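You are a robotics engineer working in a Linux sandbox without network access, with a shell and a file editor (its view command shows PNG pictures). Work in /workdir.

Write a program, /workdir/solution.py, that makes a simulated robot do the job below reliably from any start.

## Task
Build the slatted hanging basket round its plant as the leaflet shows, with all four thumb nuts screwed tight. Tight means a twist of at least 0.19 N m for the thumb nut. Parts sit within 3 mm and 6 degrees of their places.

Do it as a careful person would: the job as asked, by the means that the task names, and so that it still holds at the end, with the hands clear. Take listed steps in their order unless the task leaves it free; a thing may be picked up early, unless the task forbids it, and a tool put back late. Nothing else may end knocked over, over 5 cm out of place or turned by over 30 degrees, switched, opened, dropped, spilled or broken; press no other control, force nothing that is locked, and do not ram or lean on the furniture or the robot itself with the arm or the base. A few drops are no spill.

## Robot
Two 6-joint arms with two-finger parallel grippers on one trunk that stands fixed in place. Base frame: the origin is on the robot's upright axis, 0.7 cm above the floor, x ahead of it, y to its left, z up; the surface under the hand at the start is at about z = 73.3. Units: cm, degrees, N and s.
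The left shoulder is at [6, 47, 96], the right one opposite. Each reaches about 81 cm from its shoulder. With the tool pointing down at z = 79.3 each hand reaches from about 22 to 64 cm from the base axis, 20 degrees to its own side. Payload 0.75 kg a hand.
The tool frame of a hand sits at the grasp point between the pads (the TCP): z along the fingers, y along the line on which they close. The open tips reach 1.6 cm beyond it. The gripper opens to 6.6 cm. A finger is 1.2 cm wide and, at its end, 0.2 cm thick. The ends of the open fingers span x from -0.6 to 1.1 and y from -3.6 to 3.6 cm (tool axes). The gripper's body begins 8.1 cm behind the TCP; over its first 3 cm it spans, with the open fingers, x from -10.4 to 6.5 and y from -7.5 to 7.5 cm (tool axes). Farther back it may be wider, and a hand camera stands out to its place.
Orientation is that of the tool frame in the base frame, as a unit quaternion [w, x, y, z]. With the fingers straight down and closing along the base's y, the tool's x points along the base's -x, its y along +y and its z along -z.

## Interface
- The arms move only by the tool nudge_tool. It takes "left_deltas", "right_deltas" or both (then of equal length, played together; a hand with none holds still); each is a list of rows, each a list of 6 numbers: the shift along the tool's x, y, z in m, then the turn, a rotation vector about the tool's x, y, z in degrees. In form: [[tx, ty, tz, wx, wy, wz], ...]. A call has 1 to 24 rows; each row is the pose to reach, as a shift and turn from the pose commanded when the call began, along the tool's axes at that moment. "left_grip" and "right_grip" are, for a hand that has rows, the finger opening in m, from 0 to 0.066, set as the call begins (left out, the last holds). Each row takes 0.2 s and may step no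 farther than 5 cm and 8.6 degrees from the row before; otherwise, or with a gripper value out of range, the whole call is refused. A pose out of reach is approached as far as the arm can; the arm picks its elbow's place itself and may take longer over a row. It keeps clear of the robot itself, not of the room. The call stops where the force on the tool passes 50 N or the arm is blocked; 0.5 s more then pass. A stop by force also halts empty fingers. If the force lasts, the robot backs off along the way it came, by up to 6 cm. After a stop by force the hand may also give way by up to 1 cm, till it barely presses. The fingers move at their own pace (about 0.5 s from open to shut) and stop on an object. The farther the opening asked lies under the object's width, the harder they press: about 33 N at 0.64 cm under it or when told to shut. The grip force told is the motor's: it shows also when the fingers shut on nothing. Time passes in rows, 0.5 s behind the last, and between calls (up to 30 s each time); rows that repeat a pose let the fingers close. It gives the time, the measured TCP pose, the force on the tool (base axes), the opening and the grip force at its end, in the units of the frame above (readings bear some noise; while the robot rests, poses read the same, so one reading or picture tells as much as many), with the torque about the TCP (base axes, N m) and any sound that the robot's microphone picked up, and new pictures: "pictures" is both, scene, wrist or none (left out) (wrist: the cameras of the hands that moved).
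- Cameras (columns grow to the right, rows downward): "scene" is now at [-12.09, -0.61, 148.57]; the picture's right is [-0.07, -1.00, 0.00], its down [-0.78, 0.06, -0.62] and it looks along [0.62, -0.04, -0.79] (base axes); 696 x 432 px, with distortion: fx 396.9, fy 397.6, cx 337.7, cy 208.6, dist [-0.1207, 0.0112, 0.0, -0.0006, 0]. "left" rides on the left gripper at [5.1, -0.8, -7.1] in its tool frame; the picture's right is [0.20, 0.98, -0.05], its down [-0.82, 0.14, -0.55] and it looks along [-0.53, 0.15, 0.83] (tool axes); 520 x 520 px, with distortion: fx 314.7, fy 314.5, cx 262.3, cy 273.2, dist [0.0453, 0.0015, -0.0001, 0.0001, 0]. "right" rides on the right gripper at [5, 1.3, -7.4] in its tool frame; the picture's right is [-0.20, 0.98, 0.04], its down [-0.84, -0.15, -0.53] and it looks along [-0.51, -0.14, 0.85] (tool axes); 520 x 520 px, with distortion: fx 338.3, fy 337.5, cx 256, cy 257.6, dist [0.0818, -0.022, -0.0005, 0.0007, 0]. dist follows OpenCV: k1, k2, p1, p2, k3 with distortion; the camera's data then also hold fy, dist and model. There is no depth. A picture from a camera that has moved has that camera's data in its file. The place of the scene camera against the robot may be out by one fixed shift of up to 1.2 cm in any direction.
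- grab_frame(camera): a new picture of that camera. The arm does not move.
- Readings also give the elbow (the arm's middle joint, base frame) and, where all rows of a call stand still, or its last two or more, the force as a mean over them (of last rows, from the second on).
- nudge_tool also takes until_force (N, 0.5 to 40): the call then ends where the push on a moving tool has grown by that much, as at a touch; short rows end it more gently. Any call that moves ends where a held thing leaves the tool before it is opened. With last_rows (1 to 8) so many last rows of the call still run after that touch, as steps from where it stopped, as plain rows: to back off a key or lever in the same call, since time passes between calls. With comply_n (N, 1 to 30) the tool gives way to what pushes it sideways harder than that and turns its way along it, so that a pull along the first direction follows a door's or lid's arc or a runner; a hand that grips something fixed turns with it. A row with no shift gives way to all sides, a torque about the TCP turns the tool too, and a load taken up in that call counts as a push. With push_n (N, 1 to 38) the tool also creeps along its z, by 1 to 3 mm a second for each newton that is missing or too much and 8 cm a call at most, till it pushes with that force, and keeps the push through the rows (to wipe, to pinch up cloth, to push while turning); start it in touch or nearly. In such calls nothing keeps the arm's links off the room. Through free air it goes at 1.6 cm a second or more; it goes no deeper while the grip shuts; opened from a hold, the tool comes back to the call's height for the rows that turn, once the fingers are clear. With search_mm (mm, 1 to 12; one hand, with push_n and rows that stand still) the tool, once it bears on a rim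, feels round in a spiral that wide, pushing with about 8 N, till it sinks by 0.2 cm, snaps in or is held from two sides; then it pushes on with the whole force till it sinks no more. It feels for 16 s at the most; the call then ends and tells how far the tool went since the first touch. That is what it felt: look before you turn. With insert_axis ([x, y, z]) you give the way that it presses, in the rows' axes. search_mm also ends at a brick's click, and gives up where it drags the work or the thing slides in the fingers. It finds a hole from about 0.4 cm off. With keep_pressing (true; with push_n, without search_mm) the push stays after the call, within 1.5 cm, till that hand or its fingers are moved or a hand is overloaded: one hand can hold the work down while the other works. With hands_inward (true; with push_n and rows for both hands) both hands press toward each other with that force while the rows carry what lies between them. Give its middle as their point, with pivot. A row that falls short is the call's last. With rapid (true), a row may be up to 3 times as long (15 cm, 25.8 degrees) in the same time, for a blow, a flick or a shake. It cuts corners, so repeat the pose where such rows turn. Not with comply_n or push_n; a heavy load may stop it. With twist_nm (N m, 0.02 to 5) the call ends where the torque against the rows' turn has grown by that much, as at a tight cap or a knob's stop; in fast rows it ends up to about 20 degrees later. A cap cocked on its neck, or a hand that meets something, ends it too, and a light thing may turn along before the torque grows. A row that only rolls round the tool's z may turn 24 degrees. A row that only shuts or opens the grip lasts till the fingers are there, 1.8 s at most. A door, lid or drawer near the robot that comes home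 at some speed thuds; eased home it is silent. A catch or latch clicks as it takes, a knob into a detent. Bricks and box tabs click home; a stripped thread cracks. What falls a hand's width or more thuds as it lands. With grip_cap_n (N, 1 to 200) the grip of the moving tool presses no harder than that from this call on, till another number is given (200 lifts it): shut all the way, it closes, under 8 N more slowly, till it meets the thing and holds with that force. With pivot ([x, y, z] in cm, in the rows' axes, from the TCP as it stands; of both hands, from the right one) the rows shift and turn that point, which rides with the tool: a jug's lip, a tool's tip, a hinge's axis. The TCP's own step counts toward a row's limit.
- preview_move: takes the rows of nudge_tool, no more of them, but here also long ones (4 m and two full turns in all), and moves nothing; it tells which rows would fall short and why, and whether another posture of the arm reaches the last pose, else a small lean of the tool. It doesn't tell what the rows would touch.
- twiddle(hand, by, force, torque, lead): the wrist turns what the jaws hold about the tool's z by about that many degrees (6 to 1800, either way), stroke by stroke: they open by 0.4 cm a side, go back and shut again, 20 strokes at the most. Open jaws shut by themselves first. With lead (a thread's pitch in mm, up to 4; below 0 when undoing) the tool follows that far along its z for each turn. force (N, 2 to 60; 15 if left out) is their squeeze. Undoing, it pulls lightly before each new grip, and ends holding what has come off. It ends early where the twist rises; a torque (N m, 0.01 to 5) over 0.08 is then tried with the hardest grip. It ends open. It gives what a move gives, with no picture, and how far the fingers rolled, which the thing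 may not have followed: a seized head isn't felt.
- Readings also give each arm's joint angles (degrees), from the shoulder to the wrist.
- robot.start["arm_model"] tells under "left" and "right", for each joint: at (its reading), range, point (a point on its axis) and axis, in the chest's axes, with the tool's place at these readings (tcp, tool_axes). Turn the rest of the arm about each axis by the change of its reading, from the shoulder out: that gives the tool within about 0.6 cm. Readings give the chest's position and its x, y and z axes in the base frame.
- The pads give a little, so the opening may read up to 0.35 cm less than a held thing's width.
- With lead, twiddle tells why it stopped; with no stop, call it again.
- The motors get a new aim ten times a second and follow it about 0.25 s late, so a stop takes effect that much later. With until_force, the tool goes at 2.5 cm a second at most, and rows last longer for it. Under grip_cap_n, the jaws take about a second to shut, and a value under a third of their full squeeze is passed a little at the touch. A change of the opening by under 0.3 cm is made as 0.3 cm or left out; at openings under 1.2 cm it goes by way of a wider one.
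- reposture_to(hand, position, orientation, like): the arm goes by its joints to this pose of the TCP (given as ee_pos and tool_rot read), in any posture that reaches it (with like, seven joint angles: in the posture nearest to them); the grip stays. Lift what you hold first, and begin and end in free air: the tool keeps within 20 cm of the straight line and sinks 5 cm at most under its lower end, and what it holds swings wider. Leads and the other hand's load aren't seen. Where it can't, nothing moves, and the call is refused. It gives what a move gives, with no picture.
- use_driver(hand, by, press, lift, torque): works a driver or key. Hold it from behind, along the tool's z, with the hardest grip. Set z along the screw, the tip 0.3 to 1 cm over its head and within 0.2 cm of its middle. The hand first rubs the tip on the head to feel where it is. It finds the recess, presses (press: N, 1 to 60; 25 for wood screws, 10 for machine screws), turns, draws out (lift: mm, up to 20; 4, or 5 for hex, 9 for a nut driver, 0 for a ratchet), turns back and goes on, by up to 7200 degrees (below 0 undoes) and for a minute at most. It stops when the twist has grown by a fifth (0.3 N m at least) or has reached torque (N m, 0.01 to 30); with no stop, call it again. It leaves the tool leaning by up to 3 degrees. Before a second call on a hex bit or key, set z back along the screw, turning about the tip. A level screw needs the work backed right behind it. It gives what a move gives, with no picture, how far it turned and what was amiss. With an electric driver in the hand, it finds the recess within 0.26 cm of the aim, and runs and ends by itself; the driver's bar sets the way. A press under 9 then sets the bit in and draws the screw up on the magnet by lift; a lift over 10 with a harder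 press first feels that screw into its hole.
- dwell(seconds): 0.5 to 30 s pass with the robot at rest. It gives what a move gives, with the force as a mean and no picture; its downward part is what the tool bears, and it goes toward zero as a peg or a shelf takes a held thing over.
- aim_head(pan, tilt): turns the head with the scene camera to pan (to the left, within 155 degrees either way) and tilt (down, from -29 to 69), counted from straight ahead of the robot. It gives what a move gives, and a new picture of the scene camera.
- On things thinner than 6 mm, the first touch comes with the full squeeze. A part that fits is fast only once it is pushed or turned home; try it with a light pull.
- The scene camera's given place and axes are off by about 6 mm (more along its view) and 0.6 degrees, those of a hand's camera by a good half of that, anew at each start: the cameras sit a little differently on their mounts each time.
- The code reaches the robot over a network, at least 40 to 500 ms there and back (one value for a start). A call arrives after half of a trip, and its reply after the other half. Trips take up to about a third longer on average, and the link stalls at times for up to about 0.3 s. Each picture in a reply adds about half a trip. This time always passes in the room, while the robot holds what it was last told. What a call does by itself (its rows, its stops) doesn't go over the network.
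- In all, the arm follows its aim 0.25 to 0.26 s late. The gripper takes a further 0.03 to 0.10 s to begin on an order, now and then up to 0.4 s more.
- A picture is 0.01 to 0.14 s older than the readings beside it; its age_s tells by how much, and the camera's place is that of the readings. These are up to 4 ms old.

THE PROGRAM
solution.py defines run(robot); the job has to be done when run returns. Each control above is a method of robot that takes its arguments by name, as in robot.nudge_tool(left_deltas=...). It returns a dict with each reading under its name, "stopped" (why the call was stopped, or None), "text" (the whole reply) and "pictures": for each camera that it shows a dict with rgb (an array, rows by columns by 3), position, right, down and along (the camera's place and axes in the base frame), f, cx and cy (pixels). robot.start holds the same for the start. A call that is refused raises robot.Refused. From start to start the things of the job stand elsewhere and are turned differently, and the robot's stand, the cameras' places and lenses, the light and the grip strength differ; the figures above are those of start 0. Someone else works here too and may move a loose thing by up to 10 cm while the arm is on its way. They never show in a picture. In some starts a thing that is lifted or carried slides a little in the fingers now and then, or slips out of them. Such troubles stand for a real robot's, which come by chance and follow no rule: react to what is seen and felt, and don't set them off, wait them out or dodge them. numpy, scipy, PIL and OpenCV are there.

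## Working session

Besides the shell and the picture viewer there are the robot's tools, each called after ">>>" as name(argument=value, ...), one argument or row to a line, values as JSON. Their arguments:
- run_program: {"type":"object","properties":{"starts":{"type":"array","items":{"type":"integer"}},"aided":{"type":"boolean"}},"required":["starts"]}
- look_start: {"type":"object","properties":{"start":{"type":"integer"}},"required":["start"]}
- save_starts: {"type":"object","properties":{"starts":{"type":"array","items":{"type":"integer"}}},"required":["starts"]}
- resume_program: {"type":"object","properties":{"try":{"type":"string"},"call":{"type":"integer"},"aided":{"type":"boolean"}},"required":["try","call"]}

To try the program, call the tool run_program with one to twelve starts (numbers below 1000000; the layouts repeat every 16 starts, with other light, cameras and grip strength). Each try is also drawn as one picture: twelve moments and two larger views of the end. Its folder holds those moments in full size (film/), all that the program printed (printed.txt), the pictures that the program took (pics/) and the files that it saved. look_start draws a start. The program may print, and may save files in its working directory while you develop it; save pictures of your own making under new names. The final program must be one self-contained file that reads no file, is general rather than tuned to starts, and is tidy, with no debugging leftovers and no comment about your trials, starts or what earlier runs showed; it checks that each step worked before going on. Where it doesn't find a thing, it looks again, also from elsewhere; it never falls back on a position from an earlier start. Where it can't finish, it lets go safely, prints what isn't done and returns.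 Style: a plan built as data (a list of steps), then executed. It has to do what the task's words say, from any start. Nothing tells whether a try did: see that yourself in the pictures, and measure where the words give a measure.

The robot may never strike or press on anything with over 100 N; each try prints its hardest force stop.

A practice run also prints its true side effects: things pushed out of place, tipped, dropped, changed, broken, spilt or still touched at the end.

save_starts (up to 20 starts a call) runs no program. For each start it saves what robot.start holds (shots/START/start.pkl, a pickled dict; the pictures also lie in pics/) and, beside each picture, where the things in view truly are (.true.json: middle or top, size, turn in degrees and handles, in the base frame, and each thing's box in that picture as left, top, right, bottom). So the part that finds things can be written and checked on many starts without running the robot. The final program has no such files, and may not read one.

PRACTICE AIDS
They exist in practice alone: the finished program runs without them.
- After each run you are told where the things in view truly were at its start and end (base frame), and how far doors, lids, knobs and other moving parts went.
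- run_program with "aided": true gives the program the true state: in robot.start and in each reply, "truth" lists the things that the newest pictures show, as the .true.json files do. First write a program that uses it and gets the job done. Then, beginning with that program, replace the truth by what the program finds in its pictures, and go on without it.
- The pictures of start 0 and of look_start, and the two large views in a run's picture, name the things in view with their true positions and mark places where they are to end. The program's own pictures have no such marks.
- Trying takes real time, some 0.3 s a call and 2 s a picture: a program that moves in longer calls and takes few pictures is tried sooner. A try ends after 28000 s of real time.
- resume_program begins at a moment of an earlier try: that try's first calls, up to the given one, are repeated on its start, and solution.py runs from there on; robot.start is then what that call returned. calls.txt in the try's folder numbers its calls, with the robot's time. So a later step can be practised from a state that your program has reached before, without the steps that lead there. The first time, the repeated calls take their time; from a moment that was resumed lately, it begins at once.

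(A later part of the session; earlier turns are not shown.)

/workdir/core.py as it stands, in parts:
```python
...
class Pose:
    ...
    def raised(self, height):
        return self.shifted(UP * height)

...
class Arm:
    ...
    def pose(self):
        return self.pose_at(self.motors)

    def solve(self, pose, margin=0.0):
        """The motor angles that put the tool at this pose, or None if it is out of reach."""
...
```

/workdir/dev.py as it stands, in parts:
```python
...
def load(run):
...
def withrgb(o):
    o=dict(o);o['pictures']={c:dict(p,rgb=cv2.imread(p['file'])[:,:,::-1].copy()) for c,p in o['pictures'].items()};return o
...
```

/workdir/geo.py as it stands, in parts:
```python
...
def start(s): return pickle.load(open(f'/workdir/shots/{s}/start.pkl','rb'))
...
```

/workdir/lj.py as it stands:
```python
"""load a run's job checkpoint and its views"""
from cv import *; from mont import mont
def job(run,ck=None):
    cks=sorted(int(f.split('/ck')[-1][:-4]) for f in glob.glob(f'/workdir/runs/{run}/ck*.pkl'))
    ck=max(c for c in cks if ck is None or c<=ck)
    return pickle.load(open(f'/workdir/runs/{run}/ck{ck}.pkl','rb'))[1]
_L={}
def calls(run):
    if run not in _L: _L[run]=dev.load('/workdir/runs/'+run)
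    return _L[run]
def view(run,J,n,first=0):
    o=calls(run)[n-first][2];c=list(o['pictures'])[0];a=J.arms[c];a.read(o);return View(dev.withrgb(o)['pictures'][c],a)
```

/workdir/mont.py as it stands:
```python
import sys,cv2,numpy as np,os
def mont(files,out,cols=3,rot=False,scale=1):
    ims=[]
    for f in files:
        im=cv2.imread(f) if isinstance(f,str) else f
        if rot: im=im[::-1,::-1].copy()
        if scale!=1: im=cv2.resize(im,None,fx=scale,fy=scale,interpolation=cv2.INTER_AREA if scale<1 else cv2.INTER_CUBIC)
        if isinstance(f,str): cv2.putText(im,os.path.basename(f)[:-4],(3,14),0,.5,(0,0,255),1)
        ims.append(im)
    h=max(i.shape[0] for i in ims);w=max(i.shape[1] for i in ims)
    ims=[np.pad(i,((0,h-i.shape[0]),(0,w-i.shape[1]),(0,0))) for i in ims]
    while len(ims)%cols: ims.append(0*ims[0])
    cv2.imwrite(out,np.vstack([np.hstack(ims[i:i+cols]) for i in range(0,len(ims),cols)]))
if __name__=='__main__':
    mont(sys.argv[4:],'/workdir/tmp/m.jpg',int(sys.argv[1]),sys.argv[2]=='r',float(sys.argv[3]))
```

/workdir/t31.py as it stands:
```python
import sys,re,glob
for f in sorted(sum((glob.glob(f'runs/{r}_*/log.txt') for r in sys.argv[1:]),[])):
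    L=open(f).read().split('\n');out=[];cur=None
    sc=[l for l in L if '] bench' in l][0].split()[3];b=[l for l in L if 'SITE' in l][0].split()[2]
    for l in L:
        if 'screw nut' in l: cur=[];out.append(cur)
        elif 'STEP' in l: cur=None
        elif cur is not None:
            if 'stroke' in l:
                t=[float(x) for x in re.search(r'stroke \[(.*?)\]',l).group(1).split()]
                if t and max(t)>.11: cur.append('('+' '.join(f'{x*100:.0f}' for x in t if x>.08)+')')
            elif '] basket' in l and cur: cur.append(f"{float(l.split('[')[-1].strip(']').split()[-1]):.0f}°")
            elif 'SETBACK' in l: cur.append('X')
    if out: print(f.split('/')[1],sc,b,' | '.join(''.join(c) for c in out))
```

>>> run_program(
  starts=[112,120,121,131,85,122,144,146,150,151,155,158],
)

```text
start 112: the program ran to its end; ended at 2558 s after 1285 calls; force stops 0; side effects: none; picture: runs/036_start112/film.png
truly, at the start (base frame, cm): slatted basket floor middle [42.7, 5.8, 79.8], turned -89.0 degrees; potted calibrachoa middle [29.6, 10.7, 81.4], turned 156.0 degrees; brown slat middle [33.4, 22.3, 74.0], turned -9.0 degrees; brown slat middle [52.5, -12.6, 74.0], turned -104.0 degrees; brown slat middle [32.0, -23.8, 74.0], turned 33.0 degrees; brown slat middle [26.8, -16.8, 74.0], turned -172.0 degrees; white slat middle [32.2, 36.7, 74.0], turned -3.0 degrees; white slat middle [35.6, -11.2, 74.0], turned 175.0 degrees; white slat middle [50.5, 33.4, 74.0], turned -13.0 degrees; white slat middle [36.9, 54.1, 74.0], turned 103.0 degrees; brown slat middle [48.1, 50.6, 74.0], turned -21.0 degrees; brown slat middle [31.4, 27.5, 74.0], turned -6.0 degrees; brown slat middle [27.2, -43.5, 74.0], turned -176.0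 degrees; brown slat middle [46.0, -33.4, 74.0], turned 17.0 degrees; hanger strap middle [47.3, 24.2, 75.5], turned -95.0 degrees; hanger strap middle [58.9, 3.7, 75.5], turned 32.0 degrees
truly, at the end (base frame, cm): slatted basket floor middle [33.9, 10.9, 79.8], turned -124.0 degrees; potted calibrachoa middle [33.9, 10.9, 83.8], turned 153.0 degrees; brown slat middle [30.8, 6.2, 78.1], turned 146.0 degrees; brown slat middle [29.3, 13.9, 82.5], turned -124.0 degrees; brown slat middle [38.5, 7.9, 82.5], turned 56.0 degrees; brown slat middle [37.0, 15.4, 78.1], turned -33.0 degrees; white slat middle [30.9, 6.3, 81.1], turned -34.0 degrees; white slat middle [37.0, 15.5, 81.1], turned 146.0 degrees; white slat middle [29.3, 13.9, 79.6], turned -124.0 degrees; white slat middle [38.6, 7.8, 79.6], turned -124.0 degrees; brown slat middle [29.3, 13.9, 76.6], turned 56.0 degrees; brown slat middle [38.6, 7.8, 76.6], turned 57.0 degrees; brown slat middle [37.0, 15.5, 84.0], turned 146.0 degrees; brown slat middle [30.9, 6.2, 84.0], turned -34.0 degrees; hanger strap middle [30.9, 6.2, 87.0], turned 147.0 degrees; hanger strap middle [37.1, 15.5, 87.0], turned 146.0 degrees
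The basket is built round its plant, with all four nuts tight.

start 120: the program ran to its end; ended at 2089 s after 1295 calls; force stops 0; side effects: none; picture: runs/036_start120/film.png
truly, at the start (base frame, cm): slatted basket floor middle [47.5, -15.9, 81.1], turned -74.0 degrees; potted calibrachoa middle [34.7, -11.3, 82.5], turned -159.0 degrees; brown slat middle [39.6, -3.3, 75.2], turned 15.0 degrees; brown slat middle [40.8, -32.8, 75.2], turned 1.0 degrees; brown slat middle [34.3, 11.7, 75.2], turned 16.0 degrees; brown slat middle [43.5, -58.2, 75.2], turned -89.0 degrees; white slat middle [58.3, -43.3, 75.2], turned 13.0 degrees; white slat middle [33.7, 29.4, 75.2], turned -117.0 degrees; white slat middle [36.3, 2.3, 75.2], turned 4.0 degrees; white slat middle [57.4, -55.1, 75.2], turned 94.0 degrees; brown slat middle [35.9, 16.6, 75.2], turned 18.0 degrees; brown slat middle [37.6, -55.3, 75.2], turned -86.0 degrees; brown slat middle [39.0, -40.0, 75.2], turned 172.0 degrees; brown slat middle [39.7, 22.5, 75.2], turned 23.0 degrees; hanger strap middle [51.4, 15.6, 76.7], turned -27.0 degrees; hanger strap middle [64.4, -11.0, 76.7], turned 88.0 degrees
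truly, at the end (base frame, cm): slatted basket floor middle [39.1, -21.3, 81.0], turned -109.0 degrees; potted calibrachoa middle [38.9, -21.2, 85.0], turned -90.0 degrees; brown slat middle [37.2, -26.6, 79.3], turned -19.0 degrees; brown slat middle [44.3, -23.2, 83.9], turned -109.0 degrees; brown slat middle [33.8, -19.4, 83.7], turned -109.0 degrees; brown slat middle [33.8, -19.5, 77.7], turned -109.0 degrees; white slat middle [37.2, -26.6, 82.3], turned -19.0 degrees; white slat middle [40.8, -16.0, 82.3], turned 161.0 degrees; white slat middle [33.8, -19.5, 80.7], turned -109.0 degrees; white slat middle [44.3, -23.2, 80.9], turned -109.0 degrees; brown slat middle [37.1, -26.6, 85.3], turned 161.0 degrees; brown slat middle [44.4, -23.2, 77.9], turned -109.0 degrees; brown slat middle [40.9, -16.0, 79.3], turned 161.0 degrees; brown slat middle [40.9, -16.0, 85.3], turned -19.0 degrees; hanger strap middle [40.9, -15.9, 88.3], turned -19.0 degrees; hanger strap middle [37.0, -26.6, 88.3], turned -19.0 degrees
The basket is built round its plant, with all four nuts tight.

start 121: the program ran to its end; ended at 2565 s after 1424 calls; force stops 0; side effects: none; picture: runs/036_start121/film.png
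truly, at the start (base frame, cm): slatted basket floor middle [41.9, -12.9, 82.0], turned -81.0 degrees; potted calibrachoa middle [59.0, -20.4, 83.5], turned 81.0 degrees; brown slat middle [51.6, -52.0, 75.6], turned -3.0 degrees; brown slat middle [32.3, 20.0, 75.6], turned 164.0 degrees; brown slat middle [41.4, 13.2, 75.6], turned -11.0 degrees; brown slat middle [41.0, -30.7, 75.6], turned -15.0 degrees; white slat middle [34.9, 1.0, 75.6], turned 26.0 degrees; white slat middle [38.9, -37.1, 75.6], turned -21.0 degrees; white slat middle [55.2, -34.5, 75.6], turned -122.0 degrees; white slat middle [35.7, 6.7, 75.6], turned -166.0 degrees; brown slat middle [33.9, 35.0, 75.6], turned 170.0 degrees; brown slat middle [34.5, -50.9, 75.6], turned 132.0 degrees; brown slat middle [58.3, 15.9, 75.6], turned 95.0 degrees; brown slat middle [42.4, -25.8, 75.6], turned -3.0 degrees; hanger strap middle [64.6, -6.6, 77.2], turned 105.0 degrees; hanger strap middle [71.5, -29.7, 77.2], turned 54.0 degrees
truly, at the end (base frame, cm): slatted basket floor middle [40.4, -17.6, 82.0], turned -69.0 degrees; potted calibrachoa middle [40.4, -17.6, 86.4], turned -27.0 degrees; brown slat middle [38.2, -11.8, 80.1], turned 22.0 degrees; brown slat middle [34.7, -19.8, 85.0], turned -68.0 degrees; brown slat middle [46.2, -15.4, 85.0], turned 111.0 degrees; brown slat middle [34.6, -19.8, 78.4], turned 111.0 degrees; white slat middle [42.6, -23.3, 83.4], turned 21.0 degrees; white slat middle [46.2, -15.3, 81.7], turned -68.0 degrees; white slat middle [34.6, -19.9, 81.7], turned -68.0 degrees; white slat middle [38.2, -11.8, 83.4], turned -159.0 degrees; brown slat middle [38.1, -11.8, 86.7], turned 22.0 degrees; brown slat middle [46.2, -15.3, 78.4], turned 111.0 degrees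; brown slat middle [42.7, -23.3, 86.7], turned 21.0 degrees; brown slat middle [42.7, -23.3, 80.1], turned 21.0 degrees; hanger strap middle [38.2, -11.7, 90.0], turned -159.0 degrees; hanger strap middle [42.8, -23.3, 90.0], turned -159.0 degrees
Setback: there is no clear way for the right arm.
Setback: a brown slat doesn't look as expected.
The basket is built round its plant, with all four nuts tight.

start 131: the program ran to its end; ended at 1139 s after 483 calls; force stops 0; side effects: none; picture: runs/036_start131/film.png
truly, at the start (base frame, cm): slatted basket floor middle [45.7, -27.6, 80.4], turned -92.0 degrees; potted calibrachoa middle [62.1, -19.3, 81.8], turned -120.0 degrees; brown slat middle [55.0, -46.7, 74.4], turned -161.0 degrees; brown slat middle [56.0, -71.1, 74.4], turned 1.0 degrees; brown slat middle [45.3, -16.2, 74.4], turned -173.0 degrees; brown slat middle [36.8, -45.1, 74.4], turned -2.0 degrees; white slat middle [41.7, -4.6, 74.4], turned 176.0 degrees; white slat middle [46.7, -10.4, 74.4], turned 9.0 degrees; white slat middle [35.9, 15.0, 74.4], turned 31.0 degrees; white slat middle [36.5, -40.6, 74.4], turned 1.0 degrees; brown slat middle [60.9, 6.4, 74.4], turned -89.0 degrees; brown slat middle [36.4, -57.8, 74.4], turned -8.0 degrees; brown slat middle [50.0, 5.8, 74.4], turned 158.0 degrees; brown slat middle [33.5, -67.1, 74.4], turned -43.0 degrees; hanger strap middle [60.5, -8.9, 76.0], turned 53.0 degrees; hanger strap middle [54.1, -61.0, 76.0], turned -151.0 degrees
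truly, at the end (base frame, cm): slatted basket floor middle [45.6, -27.6, 80.4], turned -91.0 degrees; potted calibrachoa middle [45.5, -27.5, 84.5], turned 98.0 degrees; brown slat middle [51.3, -27.8, 77.1], turned -91.0 degrees; brown slat middle [39.8, -27.5, 77.1], turned 89.0 degrees; brown slat middle [45.3, -16.2, 74.4], turned -173.0 degrees; brown slat middle [45.7, -21.9, 78.7], turned -1.0 degrees; white slat middle [51.4, -27.8, 80.2], turned 89.0 degrees; white slat middle [39.8, -27.5, 80.2], turned -92.0 degrees; white slat middle [35.9, 15.0, 74.4], turned 31.0 degrees; white slat middle [45.7, -21.8, 81.7], turned 179.0 degrees; brown slat middle [60.9, 6.4, 74.4], turned -89.0 degrees; brown slat middle [45.5, -33.4, 78.7], turned -1.0 degrees; brown slat middle [50.0, 5.8, 74.4], turned 158.0 degrees; brown slat middle [33.5, -67.1, 74.4], turned -43.0 degrees; hanger strap middle [60.5, -8.9, 76.0], turned 53.0 degrees; hanger strap middle [54.1, -61.0, 76.0], turned -151.0 degrees
Setback: a white slat is missing.
Setback: a white slat is missing.
Setback: a white slat is missing.
Setback: a white slat is missing.
Setback: a white slat is missing.
Could not thread a white slat of layer 4 on the rods: a white slat is missing.

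start 85: the program ran to its end; ended at 2392 s after 1408 calls; force stops 0; side effects: none; picture: runs/036_start85/film.png
truly, at the start (base frame, cm): slatted basket floor middle [40.8, -22.9, 80.3], turned -87.0 degrees; potted calibrachoa middle [28.2, -18.9, 81.7], turned -79.0 degrees; brown slat middle [36.3, -51.3, 74.1], turned -173.0 degrees; brown slat middle [56.5, -21.2, 74.1], turned -101.0 degrees; brown slat middle [35.0, 5.7, 74.1], turned 4.0 degrees; brown slat middle [32.4, -38.4, 74.1], turned 25.0 degrees; white slat middle [33.5, 1.2, 74.1], turned 175.0 degrees; white slat middle [29.3, -70.5, 74.1], turned -171.0 degrees; white slat middle [47.6, 22.6, 74.1], turned 174.0 degrees; white slat middle [38.3, -60.3, 74.1], turned 16.0 degrees; brown slat middle [36.1, 11.8, 74.1], turned -7.0 degrees; brown slat middle [34.2, -45.3, 74.1], turned -166.0 degrees; brown slat middle [43.6, 15.3, 74.1], turned 164.0 degrees; brown slat middle [33.9, -5.5, 74.1], turned 180.0 degrees; hanger strap middle [52.7, 2.7, 75.7], turned 93.0 degrees; hanger strap middle [55.3, -45.1, 75.7], turned -56.0 degrees
truly, at the end (base frame, cm): slatted basket floor middle [39.8, -25.9, 80.3], turned -102.0 degrees; potted calibrachoa middle [39.9, -25.9, 84.4], turned -63.0 degrees; brown slat middle [41.1, -20.1, 78.4], turned -12.0 degrees; brown slat middle [34.0, -24.6, 83.1], turned -102.0 degrees; brown slat middle [34.1, -24.7, 76.9], turned -102.0 degrees; brown slat middle [38.7, -31.6, 78.4], turned 167.0 degrees; white slat middle [38.6, -31.6, 81.6], turned -12.0 degrees; white slat middle [45.7, -27.2, 80.0], turned -102.0 degrees; white slat middle [41.1, -20.1, 81.6], turned -12.0 degrees; white slat middle [34.1, -24.6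, 80.0], turned 78.0 degrees; brown slat middle [38.6, -31.6, 84.7], turned 168.0 degrees; brown slat middle [45.6, -27.1, 83.1], turned 78.0 degrees; brown slat middle [41.0, -20.1, 84.7], turned -12.0 degrees; brown slat middle [45.7, -27.1, 76.9], turned -102.0 degrees; hanger strap middle [41.2, -20.1, 87.8], turned 168.0 degrees; hanger strap middle [38.6, -31.6, 87.8], turned -12.0 degrees
Setback: a nut doesn't look as expected.
Setback: the right arm was stopped: stopped in row 6 (right hand): the held thing left the tool; the commanded
The basket is built round its plant, with all four nuts tight.

start 122: the program ran to its end; ended at 2243 s after 1339 calls; force stops 0; side effects: none; picture: runs/036_start122/film.png
truly, at the start (base frame, cm): slatted basket floor middle [35.3, -4.9, 81.7], turned 1.0 degrees; potted calibrachoa middle [62.6, -0.9, 83.1], turned -106.0 degrees; brown slat middle [43.7, 14.7, 75.5], turned -171.0 degrees; brown slat middle [37.6, -20.5, 75.5], turned -11.0 degrees; brown slat middle [35.0, -30.3, 75.5], turned -107.0 degrees; brown slat middle [51.4, -21.1, 75.6], turned 109.0 degrees; white slat middle [37.5, 26.5, 75.5], turned -176.0 degrees; white slat middle [40.5, -52.2, 75.5], turned -5.0 degrees; white slat middle [45.0, 10.0, 75.5], turned 14.0 degrees; white slat middle [51.9, -1.0, 75.7], turned 67.0 degrees; brown slat middle [36.8, 21.6, 75.5], turned 8.0 degrees; brown slat middle [50.4, -42.4, 75.5], turned -90.0 degrees; brown slat middle [37.8, 36.9, 75.5], turned 180.0 degrees; brown slat middle [37.4, -45.3, 75.5], turned -11.0 degrees; hanger strap middle [55.5, 22.5, 77.0], turned 31.0 degrees; hanger strap middle [60.4, -23.4, 77.0], turned -43.0 degrees
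truly, at the end (base frame, cm): slatted basket floor middle [38.5, -25.7, 81.5], turned 10.0 degrees; potted calibrachoa middle [38.6, -25.8, 85.7], turned -6.0 degrees; brown slat middle [39.5, -31.5, 84.4], turned -170.0 degrees; brown slat middle [32.7, -26.7, 79.6], turned -80.0 degrees; brown slat middle [44.4, -24.6, 79.6], turned -80.0 degrees; brown slat middle [39.4, -31.5, 78.0], turned 9.0 degrees; white slat middle [32.6, -26.7, 82.8], turned -80.0 degrees; white slat middle [39.5, -31.5, 81.2], turned 10.0 degrees; white slat middle [44.3, -24.6, 82.8], turned 100.0 degrees; white slat middle [37.6, -19.8, 81.2], turned 10.0 degrees; brown slat middle [44.4, -24.6, 86.0], turned 100.0 degrees; brown slat middle [37.4, -19.8, 78.0], turned -170.0 degrees; brown slat middle [32.6, -26.6, 86.0], turned 99.0 degrees; brown slat middle [37.5, -19.9, 84.4], turned 10.0 degrees; hanger strap middle [32.6, -26.6, 89.1], turned 99.0 degrees; hanger strap middle [44.4, -24.7, 89.1], turned -80.0 degrees
Setback: a white slat doesn't look as expected.
The basket is built round its plant, with all four nuts tight.

start 144: the program ran to its end; ended at 3073 s after 1563 calls; force stops 0; side effects: none; picture: runs/036_start144/film.png
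truly, at the start (base frame, cm): slatted basket floor middle [42.7, 5.8, 79.8], turned -89.0 degrees; potted calibrachoa middle [29.6, 10.7, 81.4], turned 156.0 degrees; brown slat middle [33.4, 22.3, 74.0], turned -9.0 degrees; brown slat middle [52.5, -12.6, 74.0], turned -104.0 degrees; brown slat middle [32.0, -23.8, 74.0], turned 33.0 degrees; brown slat middle [26.8, -16.8, 74.0], turned -172.0 degrees; white slat middle [32.2, 36.7, 74.0], turned -3.0 degrees; white slat middle [35.6, -11.2, 74.0], turned 175.0 degrees; white slat middle [50.5, 33.4, 74.0], turned -13.0 degrees; white slat middle [36.9, 54.1, 74.0], turned 103.0 degrees; brown slat middle [48.1, 50.6, 74.0], turned -21.0 degrees; brown slat middle [31.4, 27.5, 74.0], turned -6.0 degrees; brown slat middle [27.2, -43.5, 74.0], turned -176.0 degrees; brown slat middle [46.0, -33.4, 74.0], turned 17.0 degrees; hanger strap middle [47.3, 24.2, 75.5], turned -95.0 degrees; hanger strap middle [58.9, 3.7, 75.5], turned 32.0 degrees
truly, at the end (base frame, cm): slatted basket floor middle [34.0, 15.5, 79.8], turned 179.0 degrees; potted calibrachoa middle [34.0, 15.6, 83.7], turned 95.0 degrees; brown slat middle [34.1, 21.0, 76.4], turned -1.0 degrees; brown slat middle [34.1, 21.1, 82.4], turned -1.0 degrees; brown slat middle [33.9, 10.0, 82.6], turned 179.0 degrees; brown slat middle [39.5, 15.4, 78.0], turned 89.0 degrees; white slat middle [28.4, 15.6, 81.0], turned 89.0 degrees; white slat middle [39.5, 15.4, 81.0], turned 89.0 degrees; white slat middle [34.0, 21.0, 79.4], turned 179.0 degrees; white slat middle [33.9, 10.0, 79.6], turned 179.0 degrees; brown slat middle [33.9, 9.9, 76.6], turned -1.0 degrees; brown slat middle [28.4, 15.6, 78.0], turned -91.0 degrees; brown slat middle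 [39.6, 15.4, 83.9], turned -91.0 degrees; brown slat middle [28.5, 15.6, 83.9], turned -91.0 degrees; hanger strap middle [28.4, 15.7, 86.9], turned -91.0 degrees; hanger strap middle [39.6, 15.4, 86.9], turned 89.0 degrees
Setback: a white slat doesn't look as expected.
Setback: the left arm was stopped: stopped in row 6 (left hand): the held thing left the tool; the commanded p
Setback: the left arm was stopped: stopped in row 8 (left hand): the held thing left the tool; the commanded p
The basket is built round its plant, with all four nuts tight.

start 146: the program ran to its end; ended at 2444 s after 1470 calls; force stops 0; side effects: none; picture: runs/036_start146/film.png
truly, at the start (base frame, cm): slatted basket floor middle [55.6, 0.6, 80.8], turned -23.0 degrees; potted calibrachoa middle [32.6, -8.4, 82.3], turned 142.0 degrees; brown slat middle [42.0, 31.9, 74.3], turned -171.0 degrees; brown slat middle [33.8, -17.9, 74.3], turned 6.0 degrees; brown slat middle [44.8, -43.2, 74.3], turned -18.0 degrees; brown slat middle [33.6, 8.9, 74.3], turned -129.0 degrees; white slat middle [42.1, -23.1, 74.3], turned 4.0 degrees; white slat middle [36.7, 20.7, 74.3], turned 3.0 degrees; white slat middle [65.5, 17.4, 74.3], turned -125.0 degrees; white slat middle [34.3, 43.8, 74.3], turned 95.0 degrees; brown slat middle [38.4, 25.2, 74.3], turned 3.0 degrees; brown slat middle [41.1, -34.8, 74.3], turned 18.0 degrees; brown slat middle [37.0, -28.2, 74.3], turned -178.0 degrees; brown slat middle [40.9, -52.1, 74.3], turned -161.0 degrees; hanger strap middle [63.5, 31.8, 76.0], turned -166.0 degrees; hanger strap middle [57.5, -29.3, 76.0], turned -5.0 degrees
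truly, at the end (base frame, cm): slatted basket floor middle [35.4, 16.2, 80.6], turned 1.0 degrees; potted calibrachoa middle [35.5, 16.1, 85.1], turned -22.0 degrees; brown slat middle [35.4, 22.5, 77.0], turned -180.0 degrees; brown slat middle [29.2, 16.0, 78.7], turned 92.0 degrees; brown slat middle [41.7, 16.3, 85.3], turned -89.0 degrees; brown slat middle [41.7, 16.3, 78.7], turned -88.0 degrees; white slat middle [29.1, 16.2, 82.0], turned -89.0 degrees; white slat middle [35.5, 9.9, 80.3], turned -179.0 degrees; white slat middle [41.7, 16.3, 82.0], turned -89.0 degrees; white slat middle [35.3, 22.5, 80.3], turned -179.0 degrees; brown slat middle [35.5, 9.9, 77.0], turned -179.0 degrees; brown slat middle [35.4, 9.9, 83.7], turned 1.0 degrees; brown slat middle [35.3, 22.5, 83.7], turned -180.0 degrees; brown slat middle [29.2, 16.2, 85.3], turned 91.0 degrees; hanger strap middle [41.7, 16.4, 88.7], turned -89.0 degrees; hanger strap middle [29.2, 16.2, 88.7], turned 91.0 degrees
Setback: the left arm was stopped: stopped in row 4 (left hand): the held thing left the tool; the commanded p
The basket is built round its plant, with all four nuts tight.

start 150: the program ran to its end; ended at 0 s after 0 calls; force stops 0; side effects: none; picture: runs/036_start150/film.png
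truly, at the start (base frame, cm): slatted basket floor middle [40.8, -17.4, 79.8], turned -61.0 degrees; potted calibrachoa middle [54.8, -24.5, 81.1], turned 48.0 degrees; brown slat middle [36.8, -3.2, 73.9], turned -158.0 degrees; brown slat middle [41.1, -58.3, 73.9], turned 178.0 degrees; brown slat middle [52.7, -13.0, 73.9], turned -87.0 degrees; brown slat middle [35.2, 16.3, 73.9], turned -20.0 degrees; white slat middle [29.1, 1.7, 73.9], turned -2.0 degrees; white slat middle [60.4, -47.0, 73.9], turned -155.0 degrees; white slat middle [25.1, -57.3, 73.9], turned -95.0 degrees; white slat middle [26.9, -16.5, 73.9], turned -88.0 degrees; brown slat middle [29.5, -33.0, 73.9], turned 29.0 degrees; brown slat middle [30.5, -45.1, 73.9], turned -3.0 degrees; brown slat middle [38.7, 7.5, 73.9], turned 168.0 degrees; brown slat middle [50.8, 20.7, 73.9], turned 33.0 degrees; hanger strap middle [57.8, 3.8, 75.4], turned -88.0 degrees; hanger strap middle [53.4, -37.4, 75.4], turned 136.0 degrees
truly, at the end (base frame, cm): slatted basket floor middle [40.8, -17.4, 79.8], turned -61.0 degrees; potted calibrachoa middle [54.8, -24.5, 81.1], turned 48.0 degrees; brown slat middle [36.8, -3.2, 73.9], turned -158.0 degrees; brown slat middle [41.1, -58.3, 73.9], turned 178.0 degrees; brown slat middle [52.7, -13.0, 73.9], turned -87.0 degrees; brown slat middle [35.2, 16.3, 73.9], turned -20.0 degrees; white slat middle [29.1, 1.7, 73.9], turned -2.0 degrees; white slat middle [60.4, -47.0, 73.9], turned -155.0 degrees; white slat middle [25.1, -57.3, 73.9], turned -95.0 degrees; white slat middle [26.9, -16.5, 73.9], turned -88.0 degrees; brown slat middle [29.5, -33.0, 73.9], turned 29.0 degrees; brown slat middle [30.5, -45.1, 73.9], turned -3.0 degrees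; brown slat middle [38.7, 7.5, 73.9], turned 168.0 degrees; brown slat middle [50.8, 20.7, 73.9], turned 33.0 degrees; hanger strap middle [57.8, 3.8, 75.4], turned -88.0 degrees; hanger strap middle [53.4, -37.4, 75.4], turned 136.0 degrees
Setback: a pose is out of the left arm's reach.
Setback: a pose is out of the left arm's reach.
Setback: a pose is out of the left arm's reach.
Setback: a pose is out of the left arm's reach.
Setback: a pose is out of the left arm's reach.
Could not look over the table: a pose is out of the left arm's reach.

start 151: the program ran to its end; ended at 2606 s after 1366 calls; force stops 0; side effects: none; picture: runs/036_start151/film.png
truly, at the start (base frame, cm): slatted basket floor middle [43.5, -2.3, 81.1], turned 172.0 degrees; potted calibrachoa middle [30.7, -5.2, 82.4], turned -4.0 degrees; brown slat middle [43.7, 37.8, 75.1], turned -1.0 degrees; brown slat middle [36.4, -11.8, 75.1], turned -8.0 degrees; brown slat middle [28.2, -41.2, 75.1], turned 70.0 degrees; brown slat middle [32.6, -24.1, 75.1], turned 148.0 degrees; white slat middle [39.7, 27.5, 75.1], turned 172.0 degrees; white slat middle [36.3, -17.6, 75.1], turned 177.0 degrees; white slat middle [44.2, 48.9, 75.1], turned 177.0 degrees; white slat middle [50.5, 32.2, 75.1], turned 165.0 degrees; brown slat middle [35.2, 15.0, 75.1], turned -179.0 degrees; brown slat middle [56.5, -35.2, 75.1], turned 25.0 degrees; brown slat middle [60.1, 10.5, 75.1], turned -96.0 degrees; brown slat middle [40.9, -49.0, 75.1], turned 130.0 degrees; hanger strap middle [55.6, 19.8, 76.6], turned -92.0 degrees; hanger strap middle [51.7, -25.3, 76.6], turned 13.0 degrees
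truly, at the end (base frame, cm): slatted basket floor middle [35.1, -17.3, 80.9], turned 146.0 degrees; potted calibrachoa middle [35.1, -17.1, 84.9], turned -48.0 degrees; brown slat middle [30.4, -14.1, 85.2], turned 56.0 degrees; brown slat middle [38.3, -12.6, 83.6], turned -35.0 degrees; brown slat middle [38.3, -12.6, 77.6], turned 146.0 degrees; brown slat middle [31.9, -21.9, 77.6], turned 145.0 degrees; white slat middle [31.8, -22.0, 80.6], turned -34.0 degrees; white slat middle [38.3, -12.6, 80.6], turned 145.0 degrees; white slat middle [30.4, -14.1, 82.1], turned -124.0 degrees; white slat middle [39.8, -20.4, 82.1], turned -124.0 degrees; brown slat middle [31.8, -21.9, 83.6], turned 146.0 degrees; brown slat middle [30.4, -14.1, 79.1], turned 56.0 degrees; brown slat middle [39.8, -20.5, 85.2], turned 56.0 degrees; brown slat middle [39.8, -20.5, 79.1], turned 55.0 degrees; hanger strap middle [30.4, -13.9, 88.2], turned -124.0 degrees; hanger strap middle [39.8, -20.5, 88.2], turned 56.0 degrees
The basket is built round its plant, with all four nuts tight.

start 155: the program ran to its end; ended at 2546 s after 1482 calls; force stops 0; side effects: none; picture: runs/036_start155/film.png
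truly, at the start (base frame, cm): slatted basket floor middle [42.1, -6.8, 82.4], turned 0.0 degrees; potted calibrachoa middle [38.8, -20.3, 84.1], turned -85.0 degrees; brown slat middle [54.2, -3.9, 75.8], turned 91.0 degrees; brown slat middle [40.7, -43.3, 75.6], turned 19.0 degrees; brown slat middle [61.4, 21.2, 75.6], turned 67.0 degrees; brown slat middle [39.5, -25.3, 75.6], turned 1.0 degrees; white slat middle [41.7, 9.6, 75.6], turned 22.0 degrees; white slat middle [44.4, -34.1, 75.6], turned 0.0 degrees; white slat middle [39.1, 25.5, 75.6], turned 2.0 degrees; white slat middle [40.8, -58.0, 75.6], turned -2.0 degrees; brown slat middle [38.4, 17.5, 75.6], turned -176.0 degrees; brown slat middle [63.8, -28.2, 75.6], turned -41.0 degrees; brown slat middle [44.4, 29.9, 75.6], turned -2.0 degrees; brown slat middle [40.8, -51.5, 75.6], turned 13.0 degrees; hanger strap middle [65.1, -6.9, 77.4], turned -59.0 degrees; hanger strap middle [60.0, -46.3, 77.4], turned -62.0 degrees
truly, at the end (base frame, cm): slatted basket floor middle [43.6, -39.8, 82.2], turned -3.0 degrees; potted calibrachoa middle [43.7, -39.8, 86.8], turned -143.0 degrees; brown slat middle [50.1, -40.0, 80.2], turned 88.0 degrees; brown slat middle [37.2, -39.5, 80.2], turned 87.0 degrees; brown slat middle [37.1, -39.4, 87.1], turned 87.0 degrees; brown slat middle [43.3, -46.3, 78.5], turned 177.0 degrees; white slat middle [50.1, -40.1, 83.6], turned -93.0 degrees; white slat middle [43.9, -33.2, 81.9], turned 177.0 degrees; white slat middle [37.2, -39.4, 83.6], turned -93.0 degrees; white slat middle [43.3, -46.2, 81.9], turned -2.0 degrees; brown slat middle [43.3, -46.2, 85.4], turned 178.0 degrees; brown slat middle [44.0, -33.3, 78.5], turned -3.0 degrees; brown slat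 middle [50.1, -40.0, 87.1], turned -92.0 degrees; brown slat middle [43.8, -33.2, 85.4], turned -3.0 degrees; hanger strap middle [37.1, -39.4, 90.5], turned 87.0 degrees; hanger strap middle [50.1, -40.0, 90.5], turned 88.0 degrees
Setback: the left arm was stopped: stopped in row 4 (left hand): the held thing left the tool; the commanded p
Setback: the left arm was stopped: stopped in row 5 (left hand): the held thing left the tool; the commanded p
The basket is built round its plant, with all four nuts tight.

start 158: the program ran to its end; ended at 2198 s after 1253 calls; force stops 0; side effects: none; picture: runs/036_start158/film.png
truly, at the start (base frame, cm): slatted basket floor middle [48.7, -37.5, 81.6], turned -101.0 degrees; potted calibrachoa middle [35.8, -28.4, 83.1], turned 166.0 degrees; brown slat middle [36.9, -64.6, 75.5], turned -176.0 degrees; brown slat middle [35.3, -47.4, 75.5], turned -6.0 degrees; brown slat middle [40.9, -9.1, 75.5], turned -6.0 degrees; brown slat middle [47.2, -22.9, 75.5], turned 4.0 degrees; white slat middle [52.7, -53.4, 75.5], turned 52.0 degrees; white slat middle [36.5, -53.8, 75.5], turned 171.0 degrees; white slat middle [52.6, -11.8, 75.5], turned -104.0 degrees; white slat middle [38.7, -15.0, 75.5], turned 164.0 degrees; brown slat middle [40.9, -1.8, 75.5], turned -12.0 degrees; brown slat middle [52.7, -80.1, 75.5], turned 138.0 degrees; brown slat middle [57.6, 8.4, 75.5], turned -12.0 degrees; brown slat middle [32.4, -86.2, 75.5], turned -104.0 degrees; hanger strap middle [63.1, -16.4, 77.1], turned -129.0 degrees; hanger strap middle [30.3, -36.8, 77.1], turned 90.0 degrees
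truly, at the end (base frame, cm): slatted basket floor middle [47.6, -38.2, 81.6], turned -103.0 degrees; potted calibrachoa middle [47.6, -38.1, 85.8], turned 94.0 degrees; brown slat middle [48.9, -32.5, 79.8], turned -12.0 degrees; brown slat middle [48.8, -32.5, 86.1], turned -12.0 degrees; brown slat middle [53.2, -39.5, 78.3], turned 78.0 degrees; brown slat middle [53.3, -39.6, 84.5], turned -102.0 degrees; white slat middle [53.3, -39.5, 81.4], turned -102.0 degrees; white slat middle [46.3, -44.0, 82.9], turned 167.0 degrees; white slat middle [48.9, -32.5, 82.9], turned 168.0 degrees; white slat middle [41.8, -36.9, 81.4], turned -103.0 degrees; brown slat middle [46.3, -43.9, 79.8], turned 167.0 degrees; brown slat middle [41.8, -36.9, 84.5], turned -103.0 degrees; brown slat middle [46.3, -44.0, 86.1], turned 168.0 degrees; brown slat middle [41.8, -37.0, 78.3], turned 78.0 degrees; hanger strap middle [46.2, -44.0, 89.2], turned 167.0 degrees; hanger strap middle [48.8, -32.4, 89.2], turned -13.0 degrees
Setback: the right arm was stopped: stopped in row 4 (right hand): the force on the tool changed by as much as
Setback: a brown slat doesn't look as expected.
The basket is built round its plant, with all four nuts tight.
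```

```bash
cd /workdir && python t31.py 036; grep -h TIGHT runs/036_*/log.txt | awk '{printf $3" "}'; echo; grep "bench" runs/036_start131/log.txt; python - <<'E'
from lj import *
C=calls('036_start150');o=dev.withrgb(C[0][2])
class R: start=o
for s in('left','right'):
    print(o[s+'_ee_pos'],o[s+'_tool_rot'],o[s+'_joint angles']);a=Arm(R,s);print(a.motors,a.solve(a.pose),a.solve(a.pose.raised(3)),o['arm_model'][s]['range'])
for f in sorted(glob.glob('shots/*/start.pkl'),key=lambda f:(int(f.split('/')[1])%16,int(f.split('/')[1])))[8::2]:
    o=pickle.load(open(f,'rb'));print(f.split('/')[1],*[(o[s+'_ee_pos'],o[s+'_joint angles']) for s in('left','right')])
E
grep -B6 -A3 "no clear way" runs/036_start121/log.txt | cut -c1-160; python mont.py 2 n 1.4 runs/036_start131/d/*_bench.jpg runs/034_start131/d/*_bench.jpg
```

```text
036_start112 0.93 left (10 20)-0°(23 31 35)0° | (14)-0°(12 23 25 29 41)-1° | (14)-0°(14 17 28 32 33)-0° | (15)-0°(16 19 29 38)0°
036_start120 0.94 right (10 21)0°(12)0°(15)0°(23 27 35)-0° | (10 25)0°(19 23)2°0°(30)-5° | (9 23)-1°(12 19 22 24 29)-3° | (18)-1°(20)-0°(22)-1°-0°-1°(13)-0°-0°-1°-0°(18)-8°(18)-3°(14 25)-4°-0°(41)-4°
036_start121 1.04 right (9 12 29)0°(13 19)0°1°(36)1° | (11 19)1°(20)0°(17)1°(18)2°1°1°(19)1°1°0°1°(24)0°1°1°1°(28)0° | (9 9 16)-1°(23 30 33)-1° | (16)-0°-0°(14 10)-0°(31 39)-0°
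036_start122 0.99 right (9 17)-0°(18 29 36)-0° | (11 28)0°(36)-0° | (12 17)-0°(26 34)0° | (9 17)-0°(20 33 44)-0°
036_start144 0.93 left (11 15)0°(19 28 29 25 26)-15° | (12 15)-0°(16 19 32 34)0° | (10 15)0°(20 29 39)-0° | (14)-1°(15 25 27 21 16)-17°(24 29 20 25 28)-31°
036_start146 1.04 left (9 27)-1°(30 23 24 34)-0° | (10 28)-0°(25 32 47)-1° | (12 22)-0°(24 30 43)-0° | (18)1°(25 30 20 30 40)0°
0.28 0.32 0.27 0.29 0.26 0.22 0.21 0.32 0.27 0.2 0.26 0.3 0.27 0.27 0.25 0.35 0.24 0.28 0.3 0.24 0.26 0.38 0.34 0.31 0.26 0.29 0.24 0.27 0.28 0.34 0.38 0.29 0.32 0.28 0.22 0.27 0.28 0.32 0.26 0.26 
[47] bench 73.48 0.96 fpbbbbbbbbwwwssnnnn
[355] bench 73.48 0.96 pbbbbwwwfbbbbssnnnn
[397] bench 73.48 0.96 pbbbbwwwfbbbbssnnnn
[439] bench 73.48 0.96 pbbbbwwwfbbbbssnnnn
[481] bench 73.48 0.96 pbbbbwwwfbbbbssnnnn
[35.42, 0.1, 98.42] [-0.004, 0.001, 1.0, 0.006] [57.9, 48.9, 0.0, 27.4, 0.1, 104.6, 57.7]
[-57.86  48.85  27.39  -0.09 104.62 -57.7 ] [-57.86  48.85  27.39  -0.09 104.62 -57.7 ] None [[-175.0, 175.0], [-104.0, 70.0], [0.0, 0.0], [2.0, 178.0], [-175.0, 175.0], [-105.0, 126.0], [-175.0, 175.0]]
[33.65, -34.14, 98.09] [-0.004, 0.0, 1.0, -0.002] [24.9, -7.6, 0.0, 114.0, 0.0, 74.2, 24.9]
[ 24.94  -7.61 114.     0.03  74.21  24.9 ] [ 24.94  -7.61 114.     0.03  74.21  24.9 ] [ 24.94  -8.94 109.51   0.02  80.03  24.9 ] [[-175.0, 175.0], [-104.0, 70.0], [0.0, 0.0], [2.0, 178.0], [-175.0, 175.0], [-105.0, 126.0], [-175.0, 175.0]]
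5056 ([36.79, 19.91, 102.95], [41.3, 10.5, 0.0, 82.4, 0.0, 87.9, 41.3]) ([34.04, -9.59, 103.29], [53.1, 22.6, 0.0, 63.8, 0.0, 94.2, 53.1])
999984 ([35.69, 21.89, 101.9], [40.3, 6.5, 0.0, 89.7, 0.0, 84.5, 40.2]) ([32.94, -12.98, 102.61], [51.6, 15.3, 0.0, 76.2, 0.1, 89.3, 51.5])
17 ([34.58, 23.6, 109.54], [39.3, 2.8, 0.0, 79.9, 0.0, 98.0, 39.2]) ([27.87, -8.1, 105.72], [60.7, 18.2, 0.0, 66.0, -0.1, 96.6, 60.7])
2 ([37.29, 18.92, 99.42], [41.9, 13.1, 0.0, 85.5, 0.1, 82.1, 41.8]) ([27.26, -9.95, 106.88], [60.1, 14.2, 0.0, 69.6, 0.2, 96.8, 60.0])
5010 ([33.77, 10.62, 102.79], [52.6, 20.3, 0.0, 68.3, 0.1, 92.0, 52.6]) ([39.38, -13.85, 96.26], [44.7, 24.0, 0.0, 75.1, 0.2, 81.5, 44.6])
19 ([28.68, 4.27, 104.61], [62.0, 27.3, 0.0, 53.7, 0.1, 99.9, 62.0]) ([34.3, -24.0, 103.21], [39.2, 1.6, 0.0, 93.5, -0.1, 85.6, 39.1])
4 ([28.82, 3.38, 104.98], [62.4, 29.9, 0.0, 48.8, 0.0, 102.2, 62.3]) ([40.14, -31.86, 108.17], [23.8, 3.3, 0.0, 81.9, 0.2, 95.5, 23.7])
5012 ([34.9, 5.75, 96.72], [55.0, 31.5, 0.0, 61.8, 0.0, 87.6, 54.9]) ([33.82, -24.57, 106.58], [38.8, 0.0, 0.0, 88.9, 0.2, 91.8, 38.7])
21 ([31.94, 15.36, 105.33], [50.6, 10.2, 0.0, 78.2, 0.0, 92.3, 50.5]) ([31.69, -15.75, 106.89], [50.5, 9.5, 0.0, 76.2, 0.1, 95.1, 50.4])
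6 ([35.36, 0.67, 95.37], [57.7, 44.5, 0.0, 41.5, 0.0, 95.0, 57.5]) ([45.37, -37.66, 102.0], [13.4, 9.5, 0.0, 85.5, -0.1, 85.7, 13.2])
5014 ([35.05, 5.23, 101.38], [55.2, 33.1, 0.0, 50.3, 0.0, 97.5, 55.1]) ([41.58, -36.14, 100.09], [17.0, 3.8, 0.0, 96.8, 0.0, 80.0, 17.0])
23 ([35.13, 22.83, 103.39], [39.8, 4.3, 0.0, 89.7, 0.0, 86.8, 39.7]) ([28.61, -4.63, 104.31], [61.9, 26.2, 0.0, 56.1, 0.0, 98.6, 61.9])
8 ([34.98, 5.8, 102.09], [54.9, 31.9, 0.0, 51.0, 0.0, 98.0, 54.8]) ([33.23, -25.39, 109.62], [38.4, -1.5, 0.0, 84.9, 0.0, 97.3, 38.3])
5000 ([34.53, 7.93, 102.64], [53.9, 26.6, 0.0, 58.7, 0.0, 95.5, 53.7]) ([35.42, -22.25, 102.82], [40.1, 5.4, 0.0, 89.4, 0.0, 85.8, 39.9])
25 ([33.85, 10.28, 97.27], [52.8, 21.9, 0.0, 76.5, 0.1, 82.5, 52.7]) ([26.8, -10.96, 106.22], [60.0, 11.8, 0.0, 74.3, 0.1, 94.7, 59.9])
10 ([32.32, 14.51, 100.68], [51.0, 12.5, 0.0, 84.0, 0.1, 84.4, 51.0]) ([27.07, -10.41, 107.09], [60.0, 13.2, 0.0, 70.6, 0.1, 96.9, 59.9])
5002 ([26.87, 10.99, 108.15], [59.9, 12.3, 0.0, 70.0, 0.1, 98.6, 59.9]) ([27.86, -8.04, 105.45], [60.7, 18.3, 0.0, 66.3, 0.1, 96.1, 60.5])
27 ([37.2, 33.49, 100.98], [23.4, -2.4, 0.0, 102.5, 0.1, 80.6, 23.2]) ([39.39, -60.87, 97.02], [-22.5, 4.3, 0.0, 102.2, 0.0, 75.7, -22.5])
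12 ([27.98, 7.81, 108.22], [60.7, 19.8, 0.0, 58.6, 0.0, 102.3, 60.6]) ([36.99, -25.91, 108.19], [34.3, 3.8, 0.0, 81.2, 0.0, 95.9, 34.3])
5004 ([28.44, 5.99, 107.69], [61.3, 24.4, 0.0, 52.5, -0.1, 103.9, 61.3]) ([37.92, -23.21, 103.31], [36.7, 8.1, 0.0, 84.9, 0.0, 87.8, 36.6])
29 ([33.67, 10.9, 99.31], [52.5, 20.1, 0.0, 75.4, 0.1, 85.2, 52.5]) ([32.25, -14.64, 104.43], [50.9, 11.6, 0.0, 78.0, 0.0, 91.0, 50.8])
14 ([34.12, 9.47, 97.15], [53.2, 23.6, 0.0, 74.0, 0.0, 83.2, 53.1]) ([37.8, -31.13, 103.55], [26.5, -0.2, 0.0, 94.9, 0.0, 85.9, 26.4])
5006 ([35.18, 3.84, 97.02], [55.9, 36.0, 0.0, 53.6, 0.0, 91.5, 55.8]) ([44.36, -35.91, 100.21], [16.1, 8.9, 0.0, 89.9, 0.0, 81.9, 16.0])
31 ([28.14, 7.12, 105.09], [60.9, 20.4, 0.0, 63.9, 0.1, 96.5, 60.9]) ([30.22, -18.52, 109.76], [49.7, 3.7, 0.0, 78.2, -0.1, 98.7, 49.6])
[154] TAKE brown [ 40.97 -30.64  74.47] 2.32 0.53 drop 0.7
[155] look brown share 0.88 [ 0.07 -0.03 -0.05] [-0.13 -0.05 -0.09] z 74.42
[156] look brown share 0.86 [0.01 0.   0.01] [-0.05 -0.04  0.11] z 74.43
[159] at grasp [ 0.05 -0.03 -0.13] [ 3.1  0.8 -0.5]
[160] gap 1.74 1.87
[161] hold brown share 0.85 [-0.01  0.02  0.02] [0.25 0.15 0.15]
[161] !!! SETBACK Setback('there is no clear way for the right arm')
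[168] lower 0.0 [ 0.02  0.08 -0.14] [1.8 0.3 0.7]
[169] lower -0.25 [ 0.    0.08 -0.22] [-9.1  2.7  5.5]
[170] lower -0.5 [ 0.03  0.07 -0.23] [-3.7  1.3  7.8]Traceback (most recent call last):
  File "/workdir/t31.py", line 4, in <module>
    sc=[l for l in L if '] bench' in l][0].split()[3];b=[l for l in L if 'SITE' in l][0].split()[2]
       ~~~~~~~~~~~~~~~~~~~~~~~~~~~~~~~~^^^
IndexError: list index out of range
```

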